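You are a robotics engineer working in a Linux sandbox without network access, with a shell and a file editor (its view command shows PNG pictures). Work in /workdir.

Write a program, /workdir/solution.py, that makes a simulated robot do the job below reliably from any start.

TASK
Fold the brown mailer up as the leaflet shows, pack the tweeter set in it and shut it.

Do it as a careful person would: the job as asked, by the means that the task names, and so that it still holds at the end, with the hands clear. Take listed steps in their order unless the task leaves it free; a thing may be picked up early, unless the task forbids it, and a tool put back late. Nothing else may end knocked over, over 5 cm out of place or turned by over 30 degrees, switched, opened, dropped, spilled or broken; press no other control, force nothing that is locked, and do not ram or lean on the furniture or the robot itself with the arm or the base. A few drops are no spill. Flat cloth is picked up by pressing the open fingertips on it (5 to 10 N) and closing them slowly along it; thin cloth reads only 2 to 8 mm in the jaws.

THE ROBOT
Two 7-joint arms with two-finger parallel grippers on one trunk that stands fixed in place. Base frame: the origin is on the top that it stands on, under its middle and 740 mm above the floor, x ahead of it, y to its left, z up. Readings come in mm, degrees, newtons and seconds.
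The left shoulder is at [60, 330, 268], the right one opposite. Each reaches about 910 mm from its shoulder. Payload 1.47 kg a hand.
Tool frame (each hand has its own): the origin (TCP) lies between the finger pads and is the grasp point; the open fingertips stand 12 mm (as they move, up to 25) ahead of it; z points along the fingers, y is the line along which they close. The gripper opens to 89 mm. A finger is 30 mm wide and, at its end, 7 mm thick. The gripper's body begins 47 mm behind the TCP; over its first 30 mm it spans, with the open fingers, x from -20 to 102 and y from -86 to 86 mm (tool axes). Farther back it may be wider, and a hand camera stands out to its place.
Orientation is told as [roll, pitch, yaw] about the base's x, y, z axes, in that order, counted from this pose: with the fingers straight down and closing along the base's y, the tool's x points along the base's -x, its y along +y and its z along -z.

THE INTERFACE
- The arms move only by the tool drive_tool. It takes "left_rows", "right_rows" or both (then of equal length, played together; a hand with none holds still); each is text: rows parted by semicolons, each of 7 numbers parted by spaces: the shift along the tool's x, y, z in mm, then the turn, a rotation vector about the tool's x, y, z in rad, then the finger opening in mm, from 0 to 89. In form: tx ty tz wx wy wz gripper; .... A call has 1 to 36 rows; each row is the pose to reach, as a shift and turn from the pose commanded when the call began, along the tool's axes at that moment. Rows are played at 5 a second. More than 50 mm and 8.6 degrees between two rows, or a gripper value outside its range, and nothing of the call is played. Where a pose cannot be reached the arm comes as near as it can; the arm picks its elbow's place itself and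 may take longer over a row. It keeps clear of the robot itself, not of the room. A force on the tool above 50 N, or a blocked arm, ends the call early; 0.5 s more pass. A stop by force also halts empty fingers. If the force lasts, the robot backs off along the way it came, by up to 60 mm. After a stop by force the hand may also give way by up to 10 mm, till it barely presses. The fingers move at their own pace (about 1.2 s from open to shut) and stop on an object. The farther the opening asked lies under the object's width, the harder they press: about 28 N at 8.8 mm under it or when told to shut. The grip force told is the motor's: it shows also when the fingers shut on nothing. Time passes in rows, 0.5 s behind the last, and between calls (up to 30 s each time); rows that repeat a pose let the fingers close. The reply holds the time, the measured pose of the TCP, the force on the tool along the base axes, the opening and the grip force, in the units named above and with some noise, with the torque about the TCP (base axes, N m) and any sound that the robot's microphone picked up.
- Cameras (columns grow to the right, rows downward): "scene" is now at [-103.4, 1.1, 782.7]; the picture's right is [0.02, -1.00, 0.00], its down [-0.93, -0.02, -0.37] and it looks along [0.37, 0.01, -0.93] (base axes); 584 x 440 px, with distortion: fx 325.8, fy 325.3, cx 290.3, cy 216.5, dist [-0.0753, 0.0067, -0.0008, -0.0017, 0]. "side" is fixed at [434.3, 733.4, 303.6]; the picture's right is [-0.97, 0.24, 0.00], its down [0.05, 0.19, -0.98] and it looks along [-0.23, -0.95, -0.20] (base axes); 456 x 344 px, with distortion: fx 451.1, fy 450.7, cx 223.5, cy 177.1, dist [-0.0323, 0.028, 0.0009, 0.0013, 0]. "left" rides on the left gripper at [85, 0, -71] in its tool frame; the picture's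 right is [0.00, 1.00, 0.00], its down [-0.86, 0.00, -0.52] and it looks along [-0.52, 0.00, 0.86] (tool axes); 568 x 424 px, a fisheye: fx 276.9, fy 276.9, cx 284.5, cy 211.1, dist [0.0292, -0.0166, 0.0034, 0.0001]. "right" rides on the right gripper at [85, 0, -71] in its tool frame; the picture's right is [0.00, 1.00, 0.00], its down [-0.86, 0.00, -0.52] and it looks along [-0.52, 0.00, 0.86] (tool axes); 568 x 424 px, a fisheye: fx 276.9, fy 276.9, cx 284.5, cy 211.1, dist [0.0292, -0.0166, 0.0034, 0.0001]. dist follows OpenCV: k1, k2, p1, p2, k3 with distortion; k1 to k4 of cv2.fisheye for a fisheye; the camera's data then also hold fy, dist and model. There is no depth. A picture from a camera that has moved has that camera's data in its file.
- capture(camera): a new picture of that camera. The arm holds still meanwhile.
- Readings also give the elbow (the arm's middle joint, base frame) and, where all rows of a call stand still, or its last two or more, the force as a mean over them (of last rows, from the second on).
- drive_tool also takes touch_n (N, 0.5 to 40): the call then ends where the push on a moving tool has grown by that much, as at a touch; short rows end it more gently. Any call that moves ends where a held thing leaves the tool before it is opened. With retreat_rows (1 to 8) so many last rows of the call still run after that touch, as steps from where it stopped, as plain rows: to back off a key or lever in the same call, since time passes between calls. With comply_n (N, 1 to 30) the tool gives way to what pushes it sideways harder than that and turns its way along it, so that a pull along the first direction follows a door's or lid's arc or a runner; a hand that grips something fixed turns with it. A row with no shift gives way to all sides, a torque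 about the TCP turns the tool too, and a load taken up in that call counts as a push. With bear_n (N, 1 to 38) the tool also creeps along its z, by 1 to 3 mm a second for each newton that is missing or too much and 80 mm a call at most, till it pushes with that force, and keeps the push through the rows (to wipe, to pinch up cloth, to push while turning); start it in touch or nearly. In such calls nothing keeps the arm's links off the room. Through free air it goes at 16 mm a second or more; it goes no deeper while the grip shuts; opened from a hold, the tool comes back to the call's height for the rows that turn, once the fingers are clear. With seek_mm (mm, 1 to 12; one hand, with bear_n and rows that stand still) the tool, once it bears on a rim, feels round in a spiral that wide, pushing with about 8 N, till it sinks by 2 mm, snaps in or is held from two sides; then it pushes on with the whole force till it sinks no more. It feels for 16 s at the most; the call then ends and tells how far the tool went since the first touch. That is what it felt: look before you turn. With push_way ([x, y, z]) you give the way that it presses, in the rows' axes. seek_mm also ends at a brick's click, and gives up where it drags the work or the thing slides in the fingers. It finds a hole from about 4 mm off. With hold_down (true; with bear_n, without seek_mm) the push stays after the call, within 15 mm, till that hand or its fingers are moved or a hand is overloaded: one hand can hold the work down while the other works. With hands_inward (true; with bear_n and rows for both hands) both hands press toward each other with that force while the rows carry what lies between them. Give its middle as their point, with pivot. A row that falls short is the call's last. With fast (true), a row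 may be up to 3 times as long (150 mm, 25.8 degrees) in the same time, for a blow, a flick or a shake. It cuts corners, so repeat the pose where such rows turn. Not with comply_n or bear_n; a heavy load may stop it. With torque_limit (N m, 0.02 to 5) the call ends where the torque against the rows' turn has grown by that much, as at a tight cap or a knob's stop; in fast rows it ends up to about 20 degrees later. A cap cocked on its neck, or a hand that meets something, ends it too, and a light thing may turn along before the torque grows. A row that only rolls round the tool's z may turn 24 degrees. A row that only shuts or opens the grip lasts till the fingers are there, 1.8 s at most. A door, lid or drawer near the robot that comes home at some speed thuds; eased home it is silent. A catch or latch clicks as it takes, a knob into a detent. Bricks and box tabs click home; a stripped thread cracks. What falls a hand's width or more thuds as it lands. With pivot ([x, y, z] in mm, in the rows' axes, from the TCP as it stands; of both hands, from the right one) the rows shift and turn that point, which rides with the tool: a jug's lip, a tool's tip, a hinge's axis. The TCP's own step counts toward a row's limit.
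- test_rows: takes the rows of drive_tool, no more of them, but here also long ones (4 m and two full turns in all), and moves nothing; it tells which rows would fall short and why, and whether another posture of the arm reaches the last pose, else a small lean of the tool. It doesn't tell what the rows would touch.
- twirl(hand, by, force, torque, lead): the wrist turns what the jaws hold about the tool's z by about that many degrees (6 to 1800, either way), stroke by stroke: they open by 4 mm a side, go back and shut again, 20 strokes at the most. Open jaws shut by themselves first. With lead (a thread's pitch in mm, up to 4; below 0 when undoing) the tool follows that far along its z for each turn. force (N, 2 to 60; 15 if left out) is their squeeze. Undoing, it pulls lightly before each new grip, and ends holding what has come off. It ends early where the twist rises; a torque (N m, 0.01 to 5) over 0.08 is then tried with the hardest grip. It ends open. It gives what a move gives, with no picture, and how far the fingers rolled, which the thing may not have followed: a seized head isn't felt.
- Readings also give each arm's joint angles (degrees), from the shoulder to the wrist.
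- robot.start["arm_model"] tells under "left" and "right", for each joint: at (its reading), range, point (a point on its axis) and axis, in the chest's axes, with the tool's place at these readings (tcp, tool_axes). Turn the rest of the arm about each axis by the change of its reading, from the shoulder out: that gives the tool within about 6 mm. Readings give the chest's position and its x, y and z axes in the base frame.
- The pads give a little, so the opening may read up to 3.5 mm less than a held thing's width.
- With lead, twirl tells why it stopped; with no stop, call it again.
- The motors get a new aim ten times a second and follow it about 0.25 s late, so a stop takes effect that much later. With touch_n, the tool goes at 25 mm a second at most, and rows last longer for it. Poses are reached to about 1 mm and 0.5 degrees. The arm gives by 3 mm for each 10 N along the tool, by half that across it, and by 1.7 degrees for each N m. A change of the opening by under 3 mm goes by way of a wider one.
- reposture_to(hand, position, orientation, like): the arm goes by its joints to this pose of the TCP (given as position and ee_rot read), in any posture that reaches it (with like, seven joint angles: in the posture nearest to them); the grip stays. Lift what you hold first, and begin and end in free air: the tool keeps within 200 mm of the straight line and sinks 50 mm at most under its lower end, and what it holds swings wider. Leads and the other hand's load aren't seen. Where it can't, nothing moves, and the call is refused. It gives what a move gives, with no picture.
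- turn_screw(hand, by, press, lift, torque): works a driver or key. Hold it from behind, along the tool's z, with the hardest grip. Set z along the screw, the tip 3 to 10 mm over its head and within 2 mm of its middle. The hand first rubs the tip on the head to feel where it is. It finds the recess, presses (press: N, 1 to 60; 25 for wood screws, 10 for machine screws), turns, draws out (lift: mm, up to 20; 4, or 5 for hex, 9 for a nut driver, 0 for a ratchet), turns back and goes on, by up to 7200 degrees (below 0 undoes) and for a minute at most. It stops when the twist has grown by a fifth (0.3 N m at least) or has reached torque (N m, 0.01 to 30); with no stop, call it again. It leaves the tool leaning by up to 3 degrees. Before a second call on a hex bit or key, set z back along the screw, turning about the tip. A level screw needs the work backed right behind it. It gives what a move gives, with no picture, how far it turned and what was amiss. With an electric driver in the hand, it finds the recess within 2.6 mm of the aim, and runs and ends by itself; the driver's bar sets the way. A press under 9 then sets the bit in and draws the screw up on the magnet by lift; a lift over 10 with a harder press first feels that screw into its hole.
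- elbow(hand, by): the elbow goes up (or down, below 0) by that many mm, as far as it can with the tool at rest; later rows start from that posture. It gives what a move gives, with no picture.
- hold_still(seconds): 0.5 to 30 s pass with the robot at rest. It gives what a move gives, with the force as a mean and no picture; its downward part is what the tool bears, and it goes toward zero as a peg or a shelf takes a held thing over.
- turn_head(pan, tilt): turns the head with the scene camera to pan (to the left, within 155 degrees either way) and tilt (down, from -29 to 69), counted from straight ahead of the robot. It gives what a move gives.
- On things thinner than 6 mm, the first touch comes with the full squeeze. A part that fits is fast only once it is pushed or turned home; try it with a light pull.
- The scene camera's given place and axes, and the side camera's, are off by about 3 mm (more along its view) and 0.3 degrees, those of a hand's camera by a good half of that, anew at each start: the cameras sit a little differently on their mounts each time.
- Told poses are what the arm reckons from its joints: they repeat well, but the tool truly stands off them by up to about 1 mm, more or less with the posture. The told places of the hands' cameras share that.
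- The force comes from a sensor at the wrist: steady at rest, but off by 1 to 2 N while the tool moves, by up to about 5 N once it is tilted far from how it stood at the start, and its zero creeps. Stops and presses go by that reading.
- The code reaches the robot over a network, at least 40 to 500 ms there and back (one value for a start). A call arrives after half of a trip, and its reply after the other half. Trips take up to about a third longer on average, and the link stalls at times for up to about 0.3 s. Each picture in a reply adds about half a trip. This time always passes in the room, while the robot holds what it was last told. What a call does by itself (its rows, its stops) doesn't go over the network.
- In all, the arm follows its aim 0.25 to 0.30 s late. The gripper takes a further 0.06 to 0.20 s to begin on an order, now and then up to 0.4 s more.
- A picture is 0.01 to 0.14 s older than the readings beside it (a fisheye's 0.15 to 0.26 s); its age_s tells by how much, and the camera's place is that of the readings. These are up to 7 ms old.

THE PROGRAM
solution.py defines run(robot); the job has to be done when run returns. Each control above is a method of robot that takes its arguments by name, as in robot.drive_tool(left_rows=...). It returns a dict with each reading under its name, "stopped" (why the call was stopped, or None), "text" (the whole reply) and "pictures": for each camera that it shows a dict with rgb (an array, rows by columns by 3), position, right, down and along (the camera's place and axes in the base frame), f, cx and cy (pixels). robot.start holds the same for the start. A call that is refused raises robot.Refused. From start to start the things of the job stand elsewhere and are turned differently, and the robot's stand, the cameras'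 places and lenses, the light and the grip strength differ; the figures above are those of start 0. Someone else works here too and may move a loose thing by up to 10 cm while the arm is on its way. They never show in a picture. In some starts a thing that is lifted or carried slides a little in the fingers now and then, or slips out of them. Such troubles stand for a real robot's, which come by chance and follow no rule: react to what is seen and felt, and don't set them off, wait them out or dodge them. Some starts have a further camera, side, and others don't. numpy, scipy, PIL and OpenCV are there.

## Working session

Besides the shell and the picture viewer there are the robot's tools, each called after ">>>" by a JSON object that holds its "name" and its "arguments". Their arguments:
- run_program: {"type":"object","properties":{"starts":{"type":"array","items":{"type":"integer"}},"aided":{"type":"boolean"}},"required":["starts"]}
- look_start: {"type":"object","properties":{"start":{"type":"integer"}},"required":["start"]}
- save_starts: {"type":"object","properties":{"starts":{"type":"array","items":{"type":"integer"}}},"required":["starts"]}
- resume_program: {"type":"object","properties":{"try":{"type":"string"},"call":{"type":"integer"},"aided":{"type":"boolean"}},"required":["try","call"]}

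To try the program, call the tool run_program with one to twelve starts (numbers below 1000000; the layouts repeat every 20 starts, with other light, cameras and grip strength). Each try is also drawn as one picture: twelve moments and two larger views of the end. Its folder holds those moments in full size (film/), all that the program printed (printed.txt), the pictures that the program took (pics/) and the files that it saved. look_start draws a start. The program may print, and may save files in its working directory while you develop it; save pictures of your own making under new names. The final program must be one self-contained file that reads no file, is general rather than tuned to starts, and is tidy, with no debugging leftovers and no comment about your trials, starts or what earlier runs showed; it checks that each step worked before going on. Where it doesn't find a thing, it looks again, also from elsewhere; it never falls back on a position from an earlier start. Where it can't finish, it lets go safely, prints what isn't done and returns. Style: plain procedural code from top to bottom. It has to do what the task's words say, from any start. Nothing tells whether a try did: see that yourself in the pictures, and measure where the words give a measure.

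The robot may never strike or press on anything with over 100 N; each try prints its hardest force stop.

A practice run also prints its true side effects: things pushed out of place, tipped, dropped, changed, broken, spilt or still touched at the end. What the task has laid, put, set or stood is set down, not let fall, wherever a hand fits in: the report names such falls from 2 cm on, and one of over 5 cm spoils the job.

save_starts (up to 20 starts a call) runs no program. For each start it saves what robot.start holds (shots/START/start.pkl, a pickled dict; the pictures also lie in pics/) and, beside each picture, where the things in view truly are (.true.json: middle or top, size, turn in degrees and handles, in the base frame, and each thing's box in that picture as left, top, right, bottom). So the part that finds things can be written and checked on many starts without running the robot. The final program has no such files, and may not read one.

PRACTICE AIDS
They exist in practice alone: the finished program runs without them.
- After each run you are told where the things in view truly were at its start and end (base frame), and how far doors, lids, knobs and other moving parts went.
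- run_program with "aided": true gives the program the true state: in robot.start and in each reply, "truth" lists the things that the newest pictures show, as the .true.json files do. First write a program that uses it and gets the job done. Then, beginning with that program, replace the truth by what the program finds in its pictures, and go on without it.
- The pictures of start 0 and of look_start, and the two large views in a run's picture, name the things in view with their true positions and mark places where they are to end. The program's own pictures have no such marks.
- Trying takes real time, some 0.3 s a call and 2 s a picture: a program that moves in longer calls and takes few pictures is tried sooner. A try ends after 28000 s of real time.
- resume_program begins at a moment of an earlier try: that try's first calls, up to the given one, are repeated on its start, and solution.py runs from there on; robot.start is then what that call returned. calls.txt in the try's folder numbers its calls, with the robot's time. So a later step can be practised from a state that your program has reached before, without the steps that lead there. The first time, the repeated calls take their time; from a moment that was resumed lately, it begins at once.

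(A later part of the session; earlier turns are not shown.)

View /workdir/m0.png

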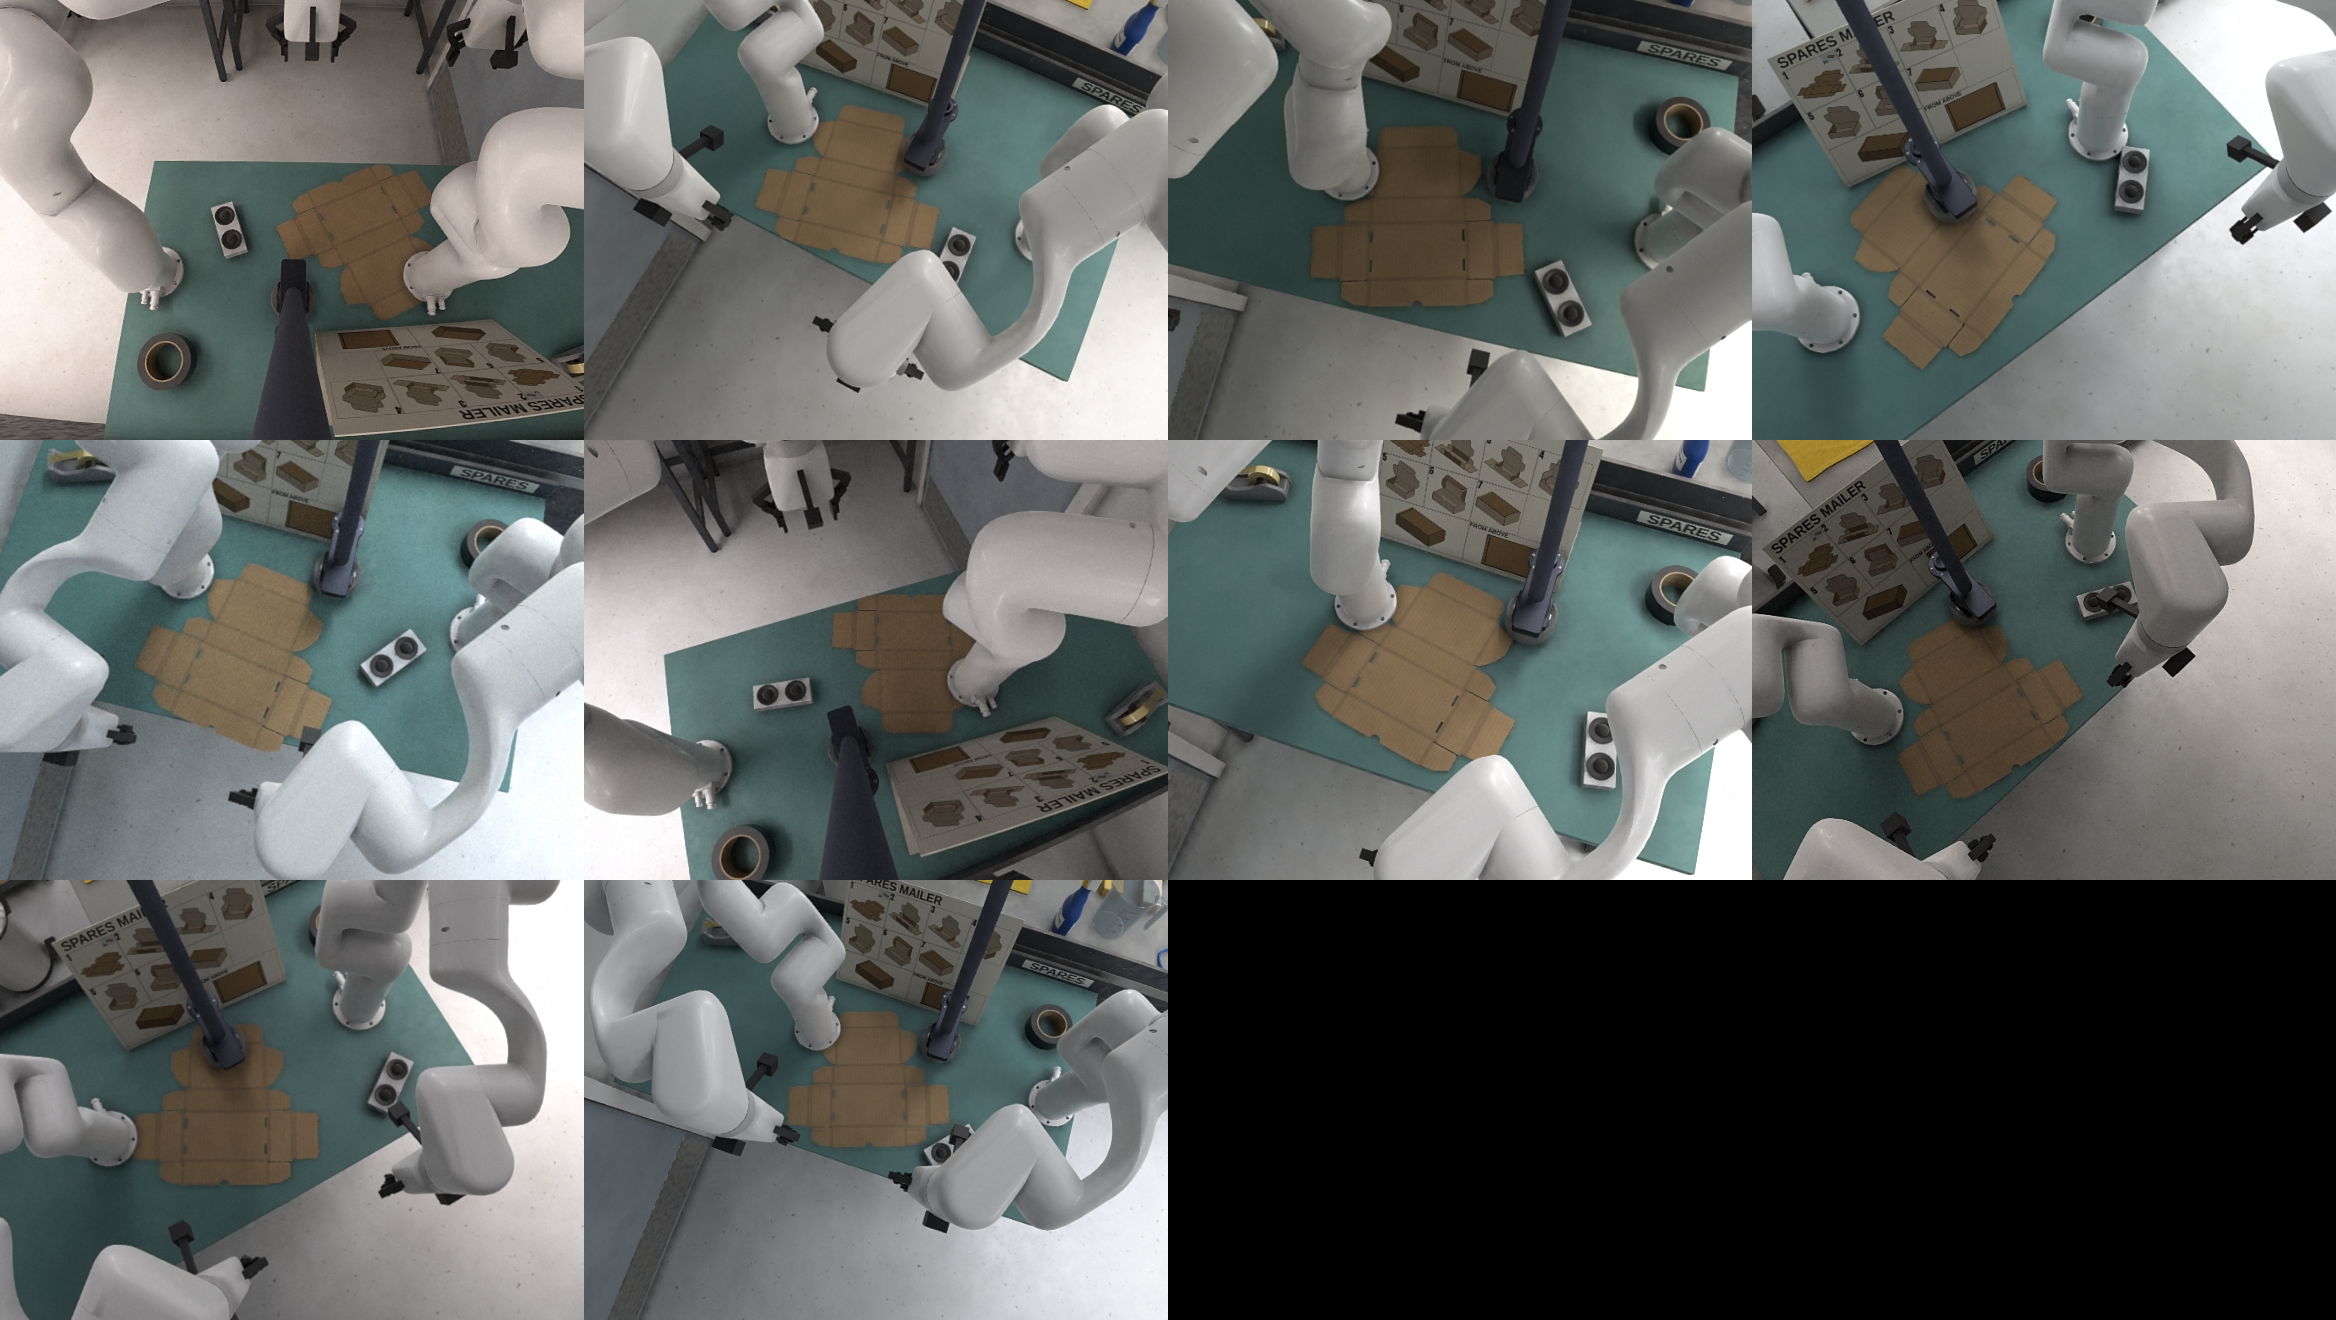

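View /workdir/m10.png

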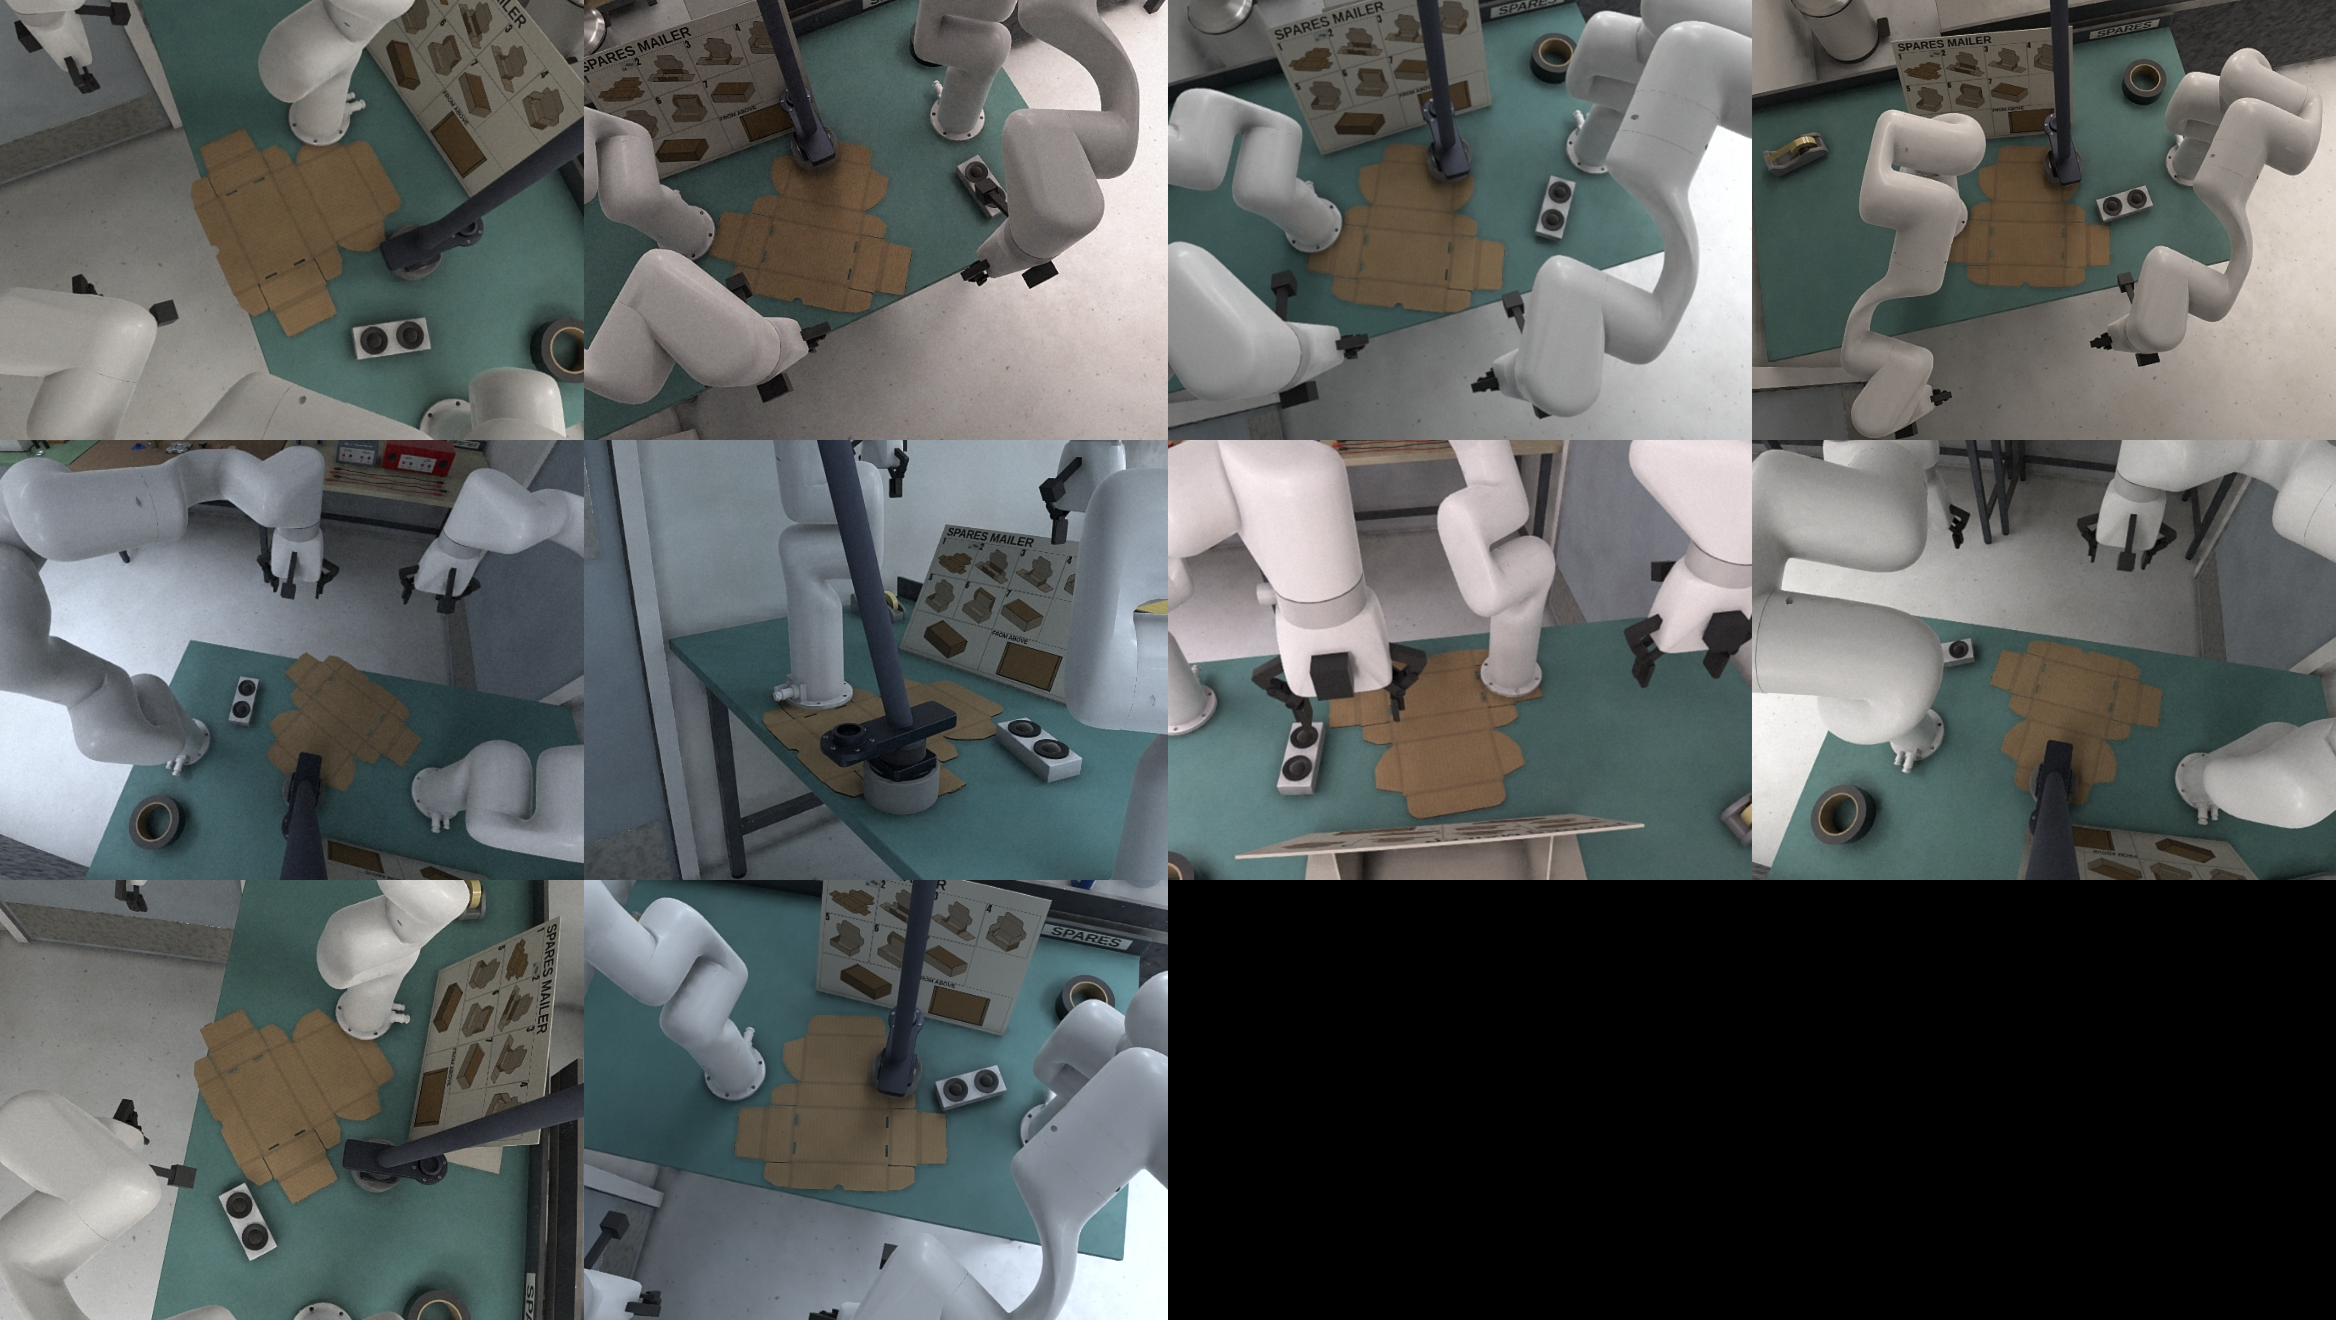

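```bash
cd /workdir; python3 -c "
import json,pickle,glob,numpy as np
for s in [4,5,7,9,14,16,17]:
    T={}
    for f in glob.glob(f'shots/{s}/pics/*.true.json'):
        for t in json.load(open(f))['things']:
            T[t['name']]=t
    m=T['brown mailer']; c=np.array(m['centre']); a=np.radians(m['yaw'])
    R=np.array([[np.cos(a),-np.sin(a),0],[np.sin(a),np.cos(a),0],[0,0,1]])
    print('---',s)
    if s in (4,9):
      for n,t in sorted(T.items()):
        o=n
        for k in ['centre','top','pivot']:
            if k in t: o+=f' {k}={np.round(R.T@(np.array(t[k])-c*[1,1,0]),1)}'
        if 'handles' in t: o+=' h='+str([np.round(R.T@(np.array(h)-c*[1,1,0]),1) for h in t['handles']])
        if 'axis' in t: o+=' ax='+str(np.round(R.T@np.array(t['axis']),2))+str(t['shut_open'])
        if 'size' in t: o+=' size='+str(t['size'])
        print(o)
for s in range(20):
    d=pickle.load(open(f'shots/{s}/start.pkl','rb'))
    p=d['pictures']['scene']; q=d['pictures']['side']
    print(s,p['position'],np.round(p['along'],2),p['f'],p['rgb'].shape,'|',q['position'],np.round(q['along'],2), d['chest position'], [k for k in d if 'head' in k])
for s in range(20):
    for f in glob.glob(f'shots/{s}/pics/*scene.true.json'):
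        for t in json.load(open(f))['things']:
            if t['name'] in ('leaflet','duct tape','tape dispenser'): print(s,t)
"
python3 -c "
from PIL import Image
a=Image.open('/workdir/shots/15/pics/000_scene.png').crop((300,70,520,280)).resize((880,840),Image.LANCZOS)
b=Image.open('/workdir/shots/12/pics/000_scene.png').crop((90,0,340,170)).resize((1000,680),Image.LANCZOS)
M=Image.new('RGB',(1880,840)); M.paste(a,(0,0)); M.paste(b,(880,0)); M.save('/workdir/v.png')
"
```

```text
--- 4
brown mailer centre=[0. 0. 2.] size=[196.0, 113.0, 3.0]
brown mailer back wall centre=[ 0.5 83.4  2. ] pivot=[ 0.3 55.9  2. ] ax=[ 1.   -0.01  0.  ][90.0, 0.0]
brown mailer front wall centre=[ -0.5 -83.4   2. ] pivot=[ -0.1 -56.9   2. ] ax=[-1.    0.01  0.  ][90.0, 0.0]
brown mailer inside top=[-0.7  3.9  3. ] size=[152.0, 86.0]
brown mailer left back ear centre=[-119.1   82.6    2. ] pivot=[-95.   83.8   2. ] h=[array([-138.7,   78.1,    2. ])] ax=[0.01 1.   0.  ][90.0, 0.0]
brown mailer left front ear centre=[-120.7  -81.2    2. ] pivot=[-95.9 -83.9   2. ] h=[array([-139.7,  -77.4,    2. ])] ax=[0.01 1.   0.  ][90.0, 0.0]
brown mailer left inner wall centre=[-184.     1.1    2. ] pivot=[-158.5    0.5    2. ] h=[array([-202.2,    0.9,    2. ])] ax=[0.01 1.   0.  ][90.0, 0.0]
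brown mailer left lid wing centre=[-105.5  166.2    2. ] pivot=[-86.7 163.4   2. ] h=[array([-121.9,  178.6,    2. ])] ax=[0.01 1.   0.  ][90.0, 0.0]
brown mailer left outer wall centre=[-125.     0.3    2. ] pivot=[-98.5  -0.1   2. ] ax=[0.01 1.   0.  ][90.0, 0.0]
brown mailer left wall top centre=[-155.5    1.     2. ] pivot=[-151.4    0.7    2. ] ax=[0.01 1.   0.  ][90.0, 0.0]
brown mailer right back ear centre=[119.7  81.    2. ] pivot=[95.1 82.8  2. ] h=[array([139.8,  76.4,   2. ])] ax=[-0.01 -1.    0.  ][90.0, 0.0]
brown mailer right front ear centre=[119.1 -82.6   2. ] pivot=[ 94.2 -84.9   2. ] h=[array([138.8, -79.1,   2. ])] ax=[-0.01 -1.    0.  ][90.0, 0.0]
brown mailer right inner wall centre=[184.   -1.1   2. ] pivot=[157.7  -1.6   2. ] h=[array([202.4,  -1.9,   2. ])] ax=[-0.01 -1.    0.  ][90.0, 0.0]
brown mailer right outer wall centre=[125.1  -1.3   2. ] pivot=[97.7 -1.1  2. ] ax=[-0.01 -1.    0.  ][90.0, 0.0]
brown mailer right wall top centre=[154.6  -1.2   2. ] pivot=[151.4  -0.7   2. ] ax=[-0.01 -1.    0.  ][90.0, 0.0]
tweeter set centre=[295.6 178.   19. ] size=[135.0, 57.0, 38.0]
--- 5
--- 7
--- 9
brown mailer centre=[0. 0. 2.] size=[196.0, 113.0, 3.0]
brown mailer back wall centre=[-0.8 83.8  2. ] pivot=[-0.4 57.2  2. ] ax=[1.01 0.   0.  ][90.0, 0.0]
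brown mailer front wall centre=[  0.1 -82.5   2. ] pivot=[ -0.2 -56.    2. ] ax=[-1.01 -0.    0.  ][90.0, 0.0]
brown mailer inside top=[-0.6  4.4  3. ] size=[152.0, 86.0]
brown mailer left back ear centre=[-120.    81.5    2. ] pivot=[-95.9  83.8   2. ] h=[array([-140.3,   77.9,    2. ])] ax=[-0.    1.01  0.  ][90.0, 0.0]
brown mailer left front ear centre=[-120.   -81.4    2. ] pivot=[-95.4 -83.5   2. ] h=[array([-139.9,  -77.7,    2. ])] ax=[-0.    1.01  0.  ][90.0, 0.0]
brown mailer left inner wall centre=[-185.     0.2    2. ] pivot=[-158.8   -0.3    2. ] h=[array([-2.03e+02,  1.00e-01,  2.00e+00])] ax=[-0.    1.01  0.  ][90.0, 0.0]
brown mailer left lid wing centre=[-106.8  165.8    2. ] pivot=[-87.6 163.4   2. ] h=[array([-123.8,  178. ,    2. ])] ax=[-0.    1.01  0.  ][90.0, 0.0]
brown mailer left outer wall centre=[-125.9   -0.     2. ] pivot=[-98.4   0.    2. ] ax=[-0.    1.01  0.  ][90.0, 0.0]
brown mailer left wall top centre=[-155.3    0.6    2. ] pivot=[-151.2    0.2    2. ] ax=[-0.    1.01  0.  ][90.0, 0.0]
brown mailer right back ear centre=[119.1  81.7   2. ] pivot=[94.4 83.8  2. ] h=[array([139.,  78.,   2.])] ax=[ 0.   -1.01  0.  ][90.0, 0.0]
brown mailer right front ear centre=[119.1 -81.2   2. ] pivot=[ 95.  -83.5   2. ] h=[array([139.3, -77.6,   2. ])] ax=[ 0.   -1.01  0.  ][90.0, 0.0]
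brown mailer right inner wall centre=[1.841e+02 1.000e-01 2.000e+00] pivot=[157.8   0.7   2. ] h=[array([2.021e+02, 2.000e-01, 2.000e+00])] ax=[ 0.   -1.01  0.  ][90.0, 0.0]
brown mailer right outer wall centre=[124.9   0.3   2. ] pivot=[97.4  0.3  2. ] ax=[ 0.   -1.01  0.  ][90.0, 0.0]
brown mailer right wall top centre=[154.6   0.7   2. ] pivot=[151.5   0.7   2. ] ax=[ 0.   -1.01  0.  ][90.0, 0.0]
tweeter set centre=[ 208.6 -113.1   19. ] size=[135.0, 57.0, 38.0]
--- 14
--- 16
--- 17
0 [-103.4    1.1  782.7] [ 0.37  0.01 -0.93] 325.8 (440, 584, 3) | [434.3 733.4 303.6] [-0.23 -0.95 -0.2 ] [-0.0, -0.1, 268.1] ['head pan, tilt']
1 [449.8  95.5 964. ] [-0.26 -0.13 -0.96] 431.6 (440, 584, 3) | [570.2 637.2 414.9] [-0.47 -0.81 -0.34] [-0.0, -0.2, 267.9] []
2 [ 371.2  -23.2 1037.5] [-0.24 -0.06 -0.97] 532.8 (440, 584, 3) | [674.8 511.8 505.5] [-0.56 -0.69 -0.46] [-0.1, 0.1, 268.0] []
3 [ 431.2  -93.6 1038.6] [-0.27  0.2  -0.94] 545.7 (440, 584, 3) | [1110.   725.4  610. ] [-0.7  -0.6  -0.38] [-0.1, 0.2, 268.0] []
4 [ 388.6  -15.4 1023.9] [-0.18 -0.04 -0.98] 482.0 (440, 584, 3) | [728.8 918.  642.9] [-0.38 -0.82 -0.42] [0.1, -0.1, 268.0] []
5 [-105.5  -18.1  783.4] [ 0.36 -0.12 -0.92] 334.3 (440, 584, 3) | [683.8 554.6 350.1] [-0.51 -0.82 -0.26] [0.0, -0.1, 268.1] ['head pan, tilt']
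6 [ 523.6   20.4 1004.1] [-0.37 -0.12 -0.92] 557.5 (440, 584, 3) | [876.8 873.7 524.5] [-0.53 -0.78 -0.32] [0.0, -0.1, 267.9] []
7 [ 425.9 -152.9  983.7] [-0.21  0.19 -0.96] 444.6 (440, 584, 3) | [915.7 868.9 516.3] [-0.57 -0.75 -0.34] [0.0, 0.2, 268.1] []
8 [ 340.6  -17.7 1029.1] [-0.16  0.09 -0.98] 454.0 (440, 584, 3) | [789.  636.8 363.8] [-0.64 -0.71 -0.3 ] [0.1, 0.0, 267.8] []
9 [417.9 -38.7 977. ] [-0.22 -0.07 -0.97] 381.0 (440, 584, 3) | [878.9 847.  431.9] [-0.57 -0.78 -0.25] [0.2, 0.1, 267.9] []
10 [285.8 115.9 998.9] [-0.1  -0.26 -0.96] 530.4 (440, 584, 3) | [473.2 610.3 491.6] [-0.36 -0.82 -0.43] [-0.0, 0.1, 268.1] []
11 [ 506.   -83.4 1022.7] [-0.28  0.13 -0.95] 498.8 (440, 584, 3) | [638.5 780.1 353. ] [-0.42 -0.87 -0.26] [-0.0, -0.1, 268.0] []
12 [417.5 -92.7 964.2] [-0.28  0.08 -0.96] 454.2 (440, 584, 3) | [597.6 591.3 461.1] [-0.55 -0.72 -0.41] [0.1, 0.1, 268.2] []
13 [ 479.5 -169.8 1386.4] [-0.25  0.06 -0.97] 557.5 (440, 584, 3) | [725.8 511.2 516.9] [-0.59 -0.69 -0.42] [0.1, 0.0, 268.0] []
14 [-93.3  14.2 793.2] [ 0.51  0.11 -0.85] 293.9 (440, 584, 3) | [482.  772.9 347. ] [-0.23 -0.94 -0.24] [-0.1, 0.1, 267.9] ['head pan, tilt']
15 [-391.3 -503.3  439.6] [ 0.53  0.77 -0.36] 557.5 (440, 584, 3) | [ 749.2 -786.1  542. ] [-0.53  0.78 -0.33] [0.0, 0.2, 267.9] []
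16 [748.3 127.4 749. ] [-0.71  0.1  -0.7 ] 492.6 (440, 584, 3) | [-672.5 -525.2  776.6] [ 0.66  0.55 -0.52] [0.0, 0.1, 267.9] []
17 [-97.2  10.9 788.8] [ 0.46  0.08 -0.89] 341.0 (440, 584, 3) | [676.1 824.5 340.7] [-0.43 -0.87 -0.25] [-0.0, 0.1, 267.9] ['head pan, tilt']
18 [ 142.3  175.3 1023.3] [ 0.04 -0.27 -0.96] 517.0 (440, 584, 3) | [632.7 624.5 483.3] [-0.41 -0.8  -0.44] [0.0, -0.0, 267.9] []
19 [ 384.6   30.7 1024.6] [-0.3  -0.06 -0.95] 527.5 (440, 584, 3) | [738.1 535.4 517.6] [-0.68 -0.61 -0.41] [-0.0, -0.2, 268.0] []
15 {'name': 'leaflet', 'centre': [458.0, 246.0, 133.0], 'size': [420.0, 193.0, 265.0], 'yaw': -80.0, 'tilt': 0, 'foot_top_z': [0.0, 265.0], 'box': [315, 84, 497, 267]}
15 {'name': 'tape dispenser', 'centre': [440.0, 680.0, 36.0], 'size': [150.0, 58.0, 72.0], 'yaw': -75.0, 'tilt': 0, 'foot_top_z': [0.0, 72.0], 'box': [266, 151, 323, 183]}
15 {'name': 'duct tape', 'centre': [440.0, -270.0, 24.0], 'size': [115.0, 115.0, 48.0], 'yaw': -90.0, 'tilt': 0, 'foot_top_z': [0.0, 48.0]}
16 {'name': 'leaflet', 'centre': [468.0, 142.0, 133.0], 'size': [420.0, 193.0, 265.0], 'yaw': -94.0, 'tilt': 0, 'foot_top_z': [0.0, 265.0], 'box': [66, 372, 477, 447]}
16 {'name': 'tape dispenser', 'centre': [440.0, 680.0, 36.0], 'size': [150.0, 58.0, 72.0], 'yaw': -75.0, 'tilt': 0, 'foot_top_z': [0.0, 72.0], 'box': [551, 350, 592, 407]}
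```

View /workdir/v.png

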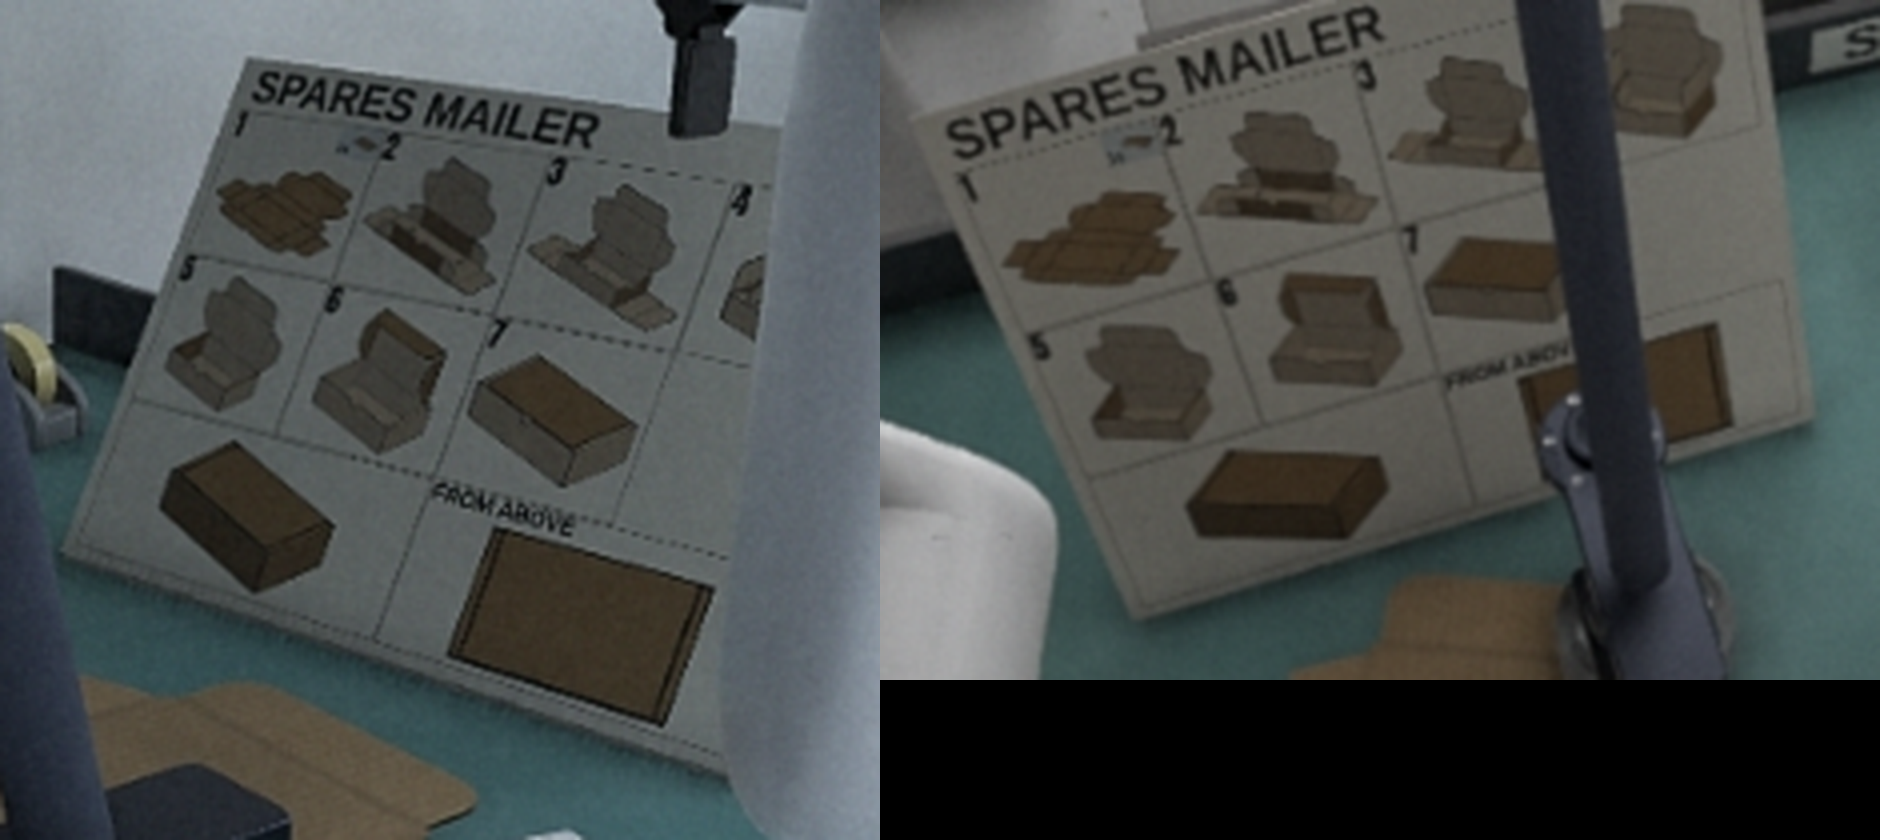

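```bash
cd /workdir; python3 -c "
import json,pickle,glob,numpy as np,collections
np.set_printoptions(suppress=True)
A=collections.defaultdict(lambda: collections.defaultdict(list))
for s in range(20):
    T={}
    for f in glob.glob(f'shots/{s}/pics/*.true.json'):
        for t in json.load(open(f))['things']:
            T[t['name']]=t
    m=T['brown mailer']; c=np.array(m['centre']); a=np.radians(m['yaw'])
    R=np.array([[np.cos(a),-np.sin(a),0],[np.sin(a),np.cos(a),0],[0,0,1]])
    for n,t in T.items():
        if 'mailer' not in n: continue
        for k in ['centre','top','pivot']:
            if k in t: A[n][k].append(R.T@(np.array(t[k])-c*[1,1,0]))
        if 'handles' in t: A[n]['h'].append(R.T@(np.array(t['handles'][0])-c*[1,1,0]))
        if 'axis' in t: A[n]['ax'].append(R.T@np.array(t['axis'])); A[n]['so'].append(t['shut_open'])
    f=lambda p: np.round((R.T@(np.array(p)-c))[:2])
    print(s,'mast',f([0,0,0]),'L',f([60,330,0]),'R',f([60,-330,0]),'tw',f(T['tweeter set']['centre']), (T['tweeter set']['yaw']-m['yaw'])%180, 'leaflet' in T and (f(T['leaflet']['centre']), T['leaflet']['yaw']-m['yaw']))
for n in sorted(A):
    print(n,{k:(np.round(np.mean(v,0),1).tolist()) for k,v in A[n].items()},len(list(A[n].values())[0]))
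"
```

```text
0 mast [246. 136.] L [520. -58.] R [-78. 221.] tw [322. -88.] 85.0 False
1 mast [146. 171.] L [454.  38.] R [-189.  186.] tw [262. -65.] 80.0 False
2 mast [191. 146.] L [497.   8.] R [-144.  168.] tw [ 278. -100.] 112.0 False
3 mast [ 84. 122.] L [384. -27.] R [-250.  155.] tw [ 336. -144.] 28.0 False
4 mast [117. 304.] L [452. 302.] R [-198.  188.] tw [296. 178.] 58.0 False
5 mast [150. 304.] L [482. 355.] R [-142.  140.] tw [317. 181.] 10.0 False
6 mast [142. 248.] L [478. 252.] R [-170.  126.] tw [370.  69.] 111.0 False
7 mast [101. 270.] L [437. 274.] R [-211.  148.] tw [378. 115.] 166.0 False
8 mast [ -4. 206.] L [313. 313.] R [-264.   -7.] tw [378. 119.] 64.0 False
9 mast [192. 164.] L [484.   0.] R [-140.  215.] tw [ 209. -113.] 29.0 False
10 mast [171. 230.] L [494. 141.] R [-163.  199.] tw [293. 117.] 72.0 False
11 mast [-45. 230.] L [255. 381.] R [-272.  -16.] tw [338. 217.] 132.0 False
12 mast [ 70. 229.] L [399. 297.] R [-213.   50.] tw [314. 140.] 79.0 False
13 mast [ 88. 203.] L [423. 225.] R [-217.   65.] tw [246. 107.] 19.0 False
14 mast [-54. 267.] L [262. 380.] R [-309.   50.] tw [228. 195.] 123.0 False
15 mast [171. -32.] L [-160.   22.] R [499.  34.] tw [211. 189.] 167.0 (array([-83., 422.]), 11.0)
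16 mast [166. -93.] L [-162.  -21.] R [498. -44.] tw [254. 119.] 82.0 (array([ 40., 380.]), -6.0)
17 mast [ -4. 240.] L [330. 215.] R [-326.  146.] tw [339.   6.] 28.0 False
18 mast [224. 130.] L [ 452. -116.] R [-75. 281.] tw [ 200. -140.] 0.0 False
19 mast [107. 130.] L [422.  14.] R [-228.  129.] tw [258. 104.] 18.0 False
brown mailer {'centre': [0.0, 0.0, 2.0]} 20
brown mailer back wall {'centre': [-0.2, 83.1, 2.0], 'pivot': [-0.1, 56.3, 2.0], 'ax': [1.0, 0.0, 0.0], 'so': [90.0, 0.0]} 12
brown mailer front wall {'centre': [0.0, -83.1, 2.0], 'pivot': [-0.0, -56.7, 2.0], 'ax': [-1.0, -0.0, 0.0], 'so': [90.0, 0.0]} 17
brown mailer inside {'top': [-0.2, 3.9, 3.0]} 20
brown mailer left back ear {'centre': [-119.9, 81.3, 2.0], 'pivot': [-95.1, 83.4, 2.0], 'h': [-139.6, 77.3, 2.0], 'ax': [-0.0, 1.0, 0.0], 'so': [90.0, 0.0]} 12
brown mailer left front ear {'centre': [-119.6, -82.1, 2.0], 'pivot': [-94.8, -84.0, 2.0], 'h': [-139.3, -78.1, 2.0], 'ax': [-0.0, 1.0, 0.0], 'so': [90.0, 0.0]} 18
brown mailer left inner wall {'centre': [-184.2, -0.4, 2.0], 'pivot': [-158.1, -0.3, 2.0], 'h': [-202.5, -0.5, 2.0], 'ax': [-0.0, 1.0, 0.0], 'so': [90.0, 0.0]} 19
brown mailer left lid wing {'centre': [-106.5, 165.5, 2.0], 'pivot': [-87.2, 162.8, 2.0], 'h': [-123.3, 177.9, 2.0], 'ax': [0.0, 1.0, 0.0], 'so': [90.0, 0.0]} 6
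brown mailer left outer wall {'centre': [-125.0, -0.4, 2.0], 'pivot': [-98.4, -0.2, 2.0], 'ax': [-0.0, 1.0, 0.0], 'so': [90.0, 0.0]} 17
brown mailer left wall top {'centre': [-155.0, -0.3, 2.0], 'pivot': [-151.2, -0.4, 2.0], 'ax': [-0.0, 1.0, 0.0], 'so': [90.0, 0.0]} 19
brown mailer lid {'centre': [0.2, 164.1, 2.0], 'pivot': [0.0, 109.1, 2.0], 'ax': [1.0, -0.0, 0.0], 'so': [90.0, 0.0]} 4
brown mailer right back ear {'centre': [119.3, 81.7, 2.0], 'pivot': [94.7, 83.8, 2.0], 'h': [139.2, 77.9, 2.0], 'ax': [0.0, -1.0, 0.0], 'so': [90.0, 0.0]} 13
brown mailer right front ear {'centre': [119.8, -81.6, 2.0], 'pivot': [95.0, -83.7, 2.0], 'h': [139.5, -77.8, 2.0], 'ax': [0.0, -1.0, 0.0], 'so': [90.0, 0.0]} 18
brown mailer right inner wall {'centre': [184.1, 0.1, 2.0], 'pivot': [158.0, 0.1, 2.0], 'h': [202.3, 0.1, 2.0], 'ax': [0.0, -1.0, 0.0], 'so': [90.0, 0.0]} 17
brown mailer right lid wing {'centre': [105.9, 166.1, 2.0], 'pivot': [86.6, 163.0, 2.0], 'h': [122.6, 178.2, 2.0], 'ax': [0.0, -1.0, 0.0], 'so': [90.0, 0.0]} 7
brown mailer right outer wall {'centre': [125.0, 0.1, 2.0], 'pivot': [98.2, 0.0, 2.0], 'ax': [0.0, -1.0, 0.0], 'so': [90.0, 0.0]} 18
brown mailer right wall top {'centre': [154.8, 0.2, 2.0], 'pivot': [151.3, 0.1, 2.0], 'ax': [0.0, -1.0, 0.0], 'so': [90.0, 0.0]} 18
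brown mailer tuck flap {'centre': [-0.4, 242.1, 2.0], 'pivot': [-0.1, 219.1, 2.0], 'h': [-0.8, 257.1, 2.0], 'ax': [1.0, 0.0, 0.0], 'so': [90.0, 0.0]} 2
```

>>> {"name": "look_start", "arguments": {"start": 3}}

```text
t: 0.0
left_position: [411.2, 340.7, 260.9]
left_ee_rot: [0.0, 0.0, 0.0]
left_wrist_force: [0.0, 0.0, 0.0]
left_ft_torque: [0.0, 0.0, 0.0]
left_grip_width: 88.9
left_gripper_force: 0.0
left_joint angles: [56.9, -38.4, -46.9, 133.4, -27.7, 76.7, -156.1]
left_elbow: [7.9, 480.0, 520.1]
right_position: [433.6, -329.8, 261.3]
right_ee_rot: [0.0, 0.0, 0.1]
right_wrist_force: [0.0, 0.0, 0.0]
right_ft_torque: [0.0, 0.0, 0.0]
right_grip_width: 88.9
right_gripper_force: 0.0
right_joint angles: [74.3, -44.7, -57.1, 128.7, -36.6, 81.6, -147.3]
right_elbow: [51.8, -521.0, 496.9]
chest position: [-0.1, 0.2, 268.0]
chest axes: [[1.0, 0.0, 0.0], [0.0, 1.0, 0.0], [0.0, 0.0, 1.0]]
pictures: runs/002_start3/pics/000_scene.png, runs/002_start3/pics/000_right.png, runs/002_start3/pics/000_left.png, runs/002_start3/pics/000_side.png
```

```bash
cd /workdir; python3 -c "
from PIL import Image
M=Image.new('RGB',(456*4,344*5))
for s in range(20):
    M.paste(Image.open(f'/workdir/shots/{s}/pics/000_side.png'),((s%4)*456,(s//4)*344))
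M.save('/workdir/v.png')
Image.open('shots/3/pics/000_scene.png').resize((1168,880),Image.LANCZOS).save('v2.png')
"
```

```text
(no output)
```

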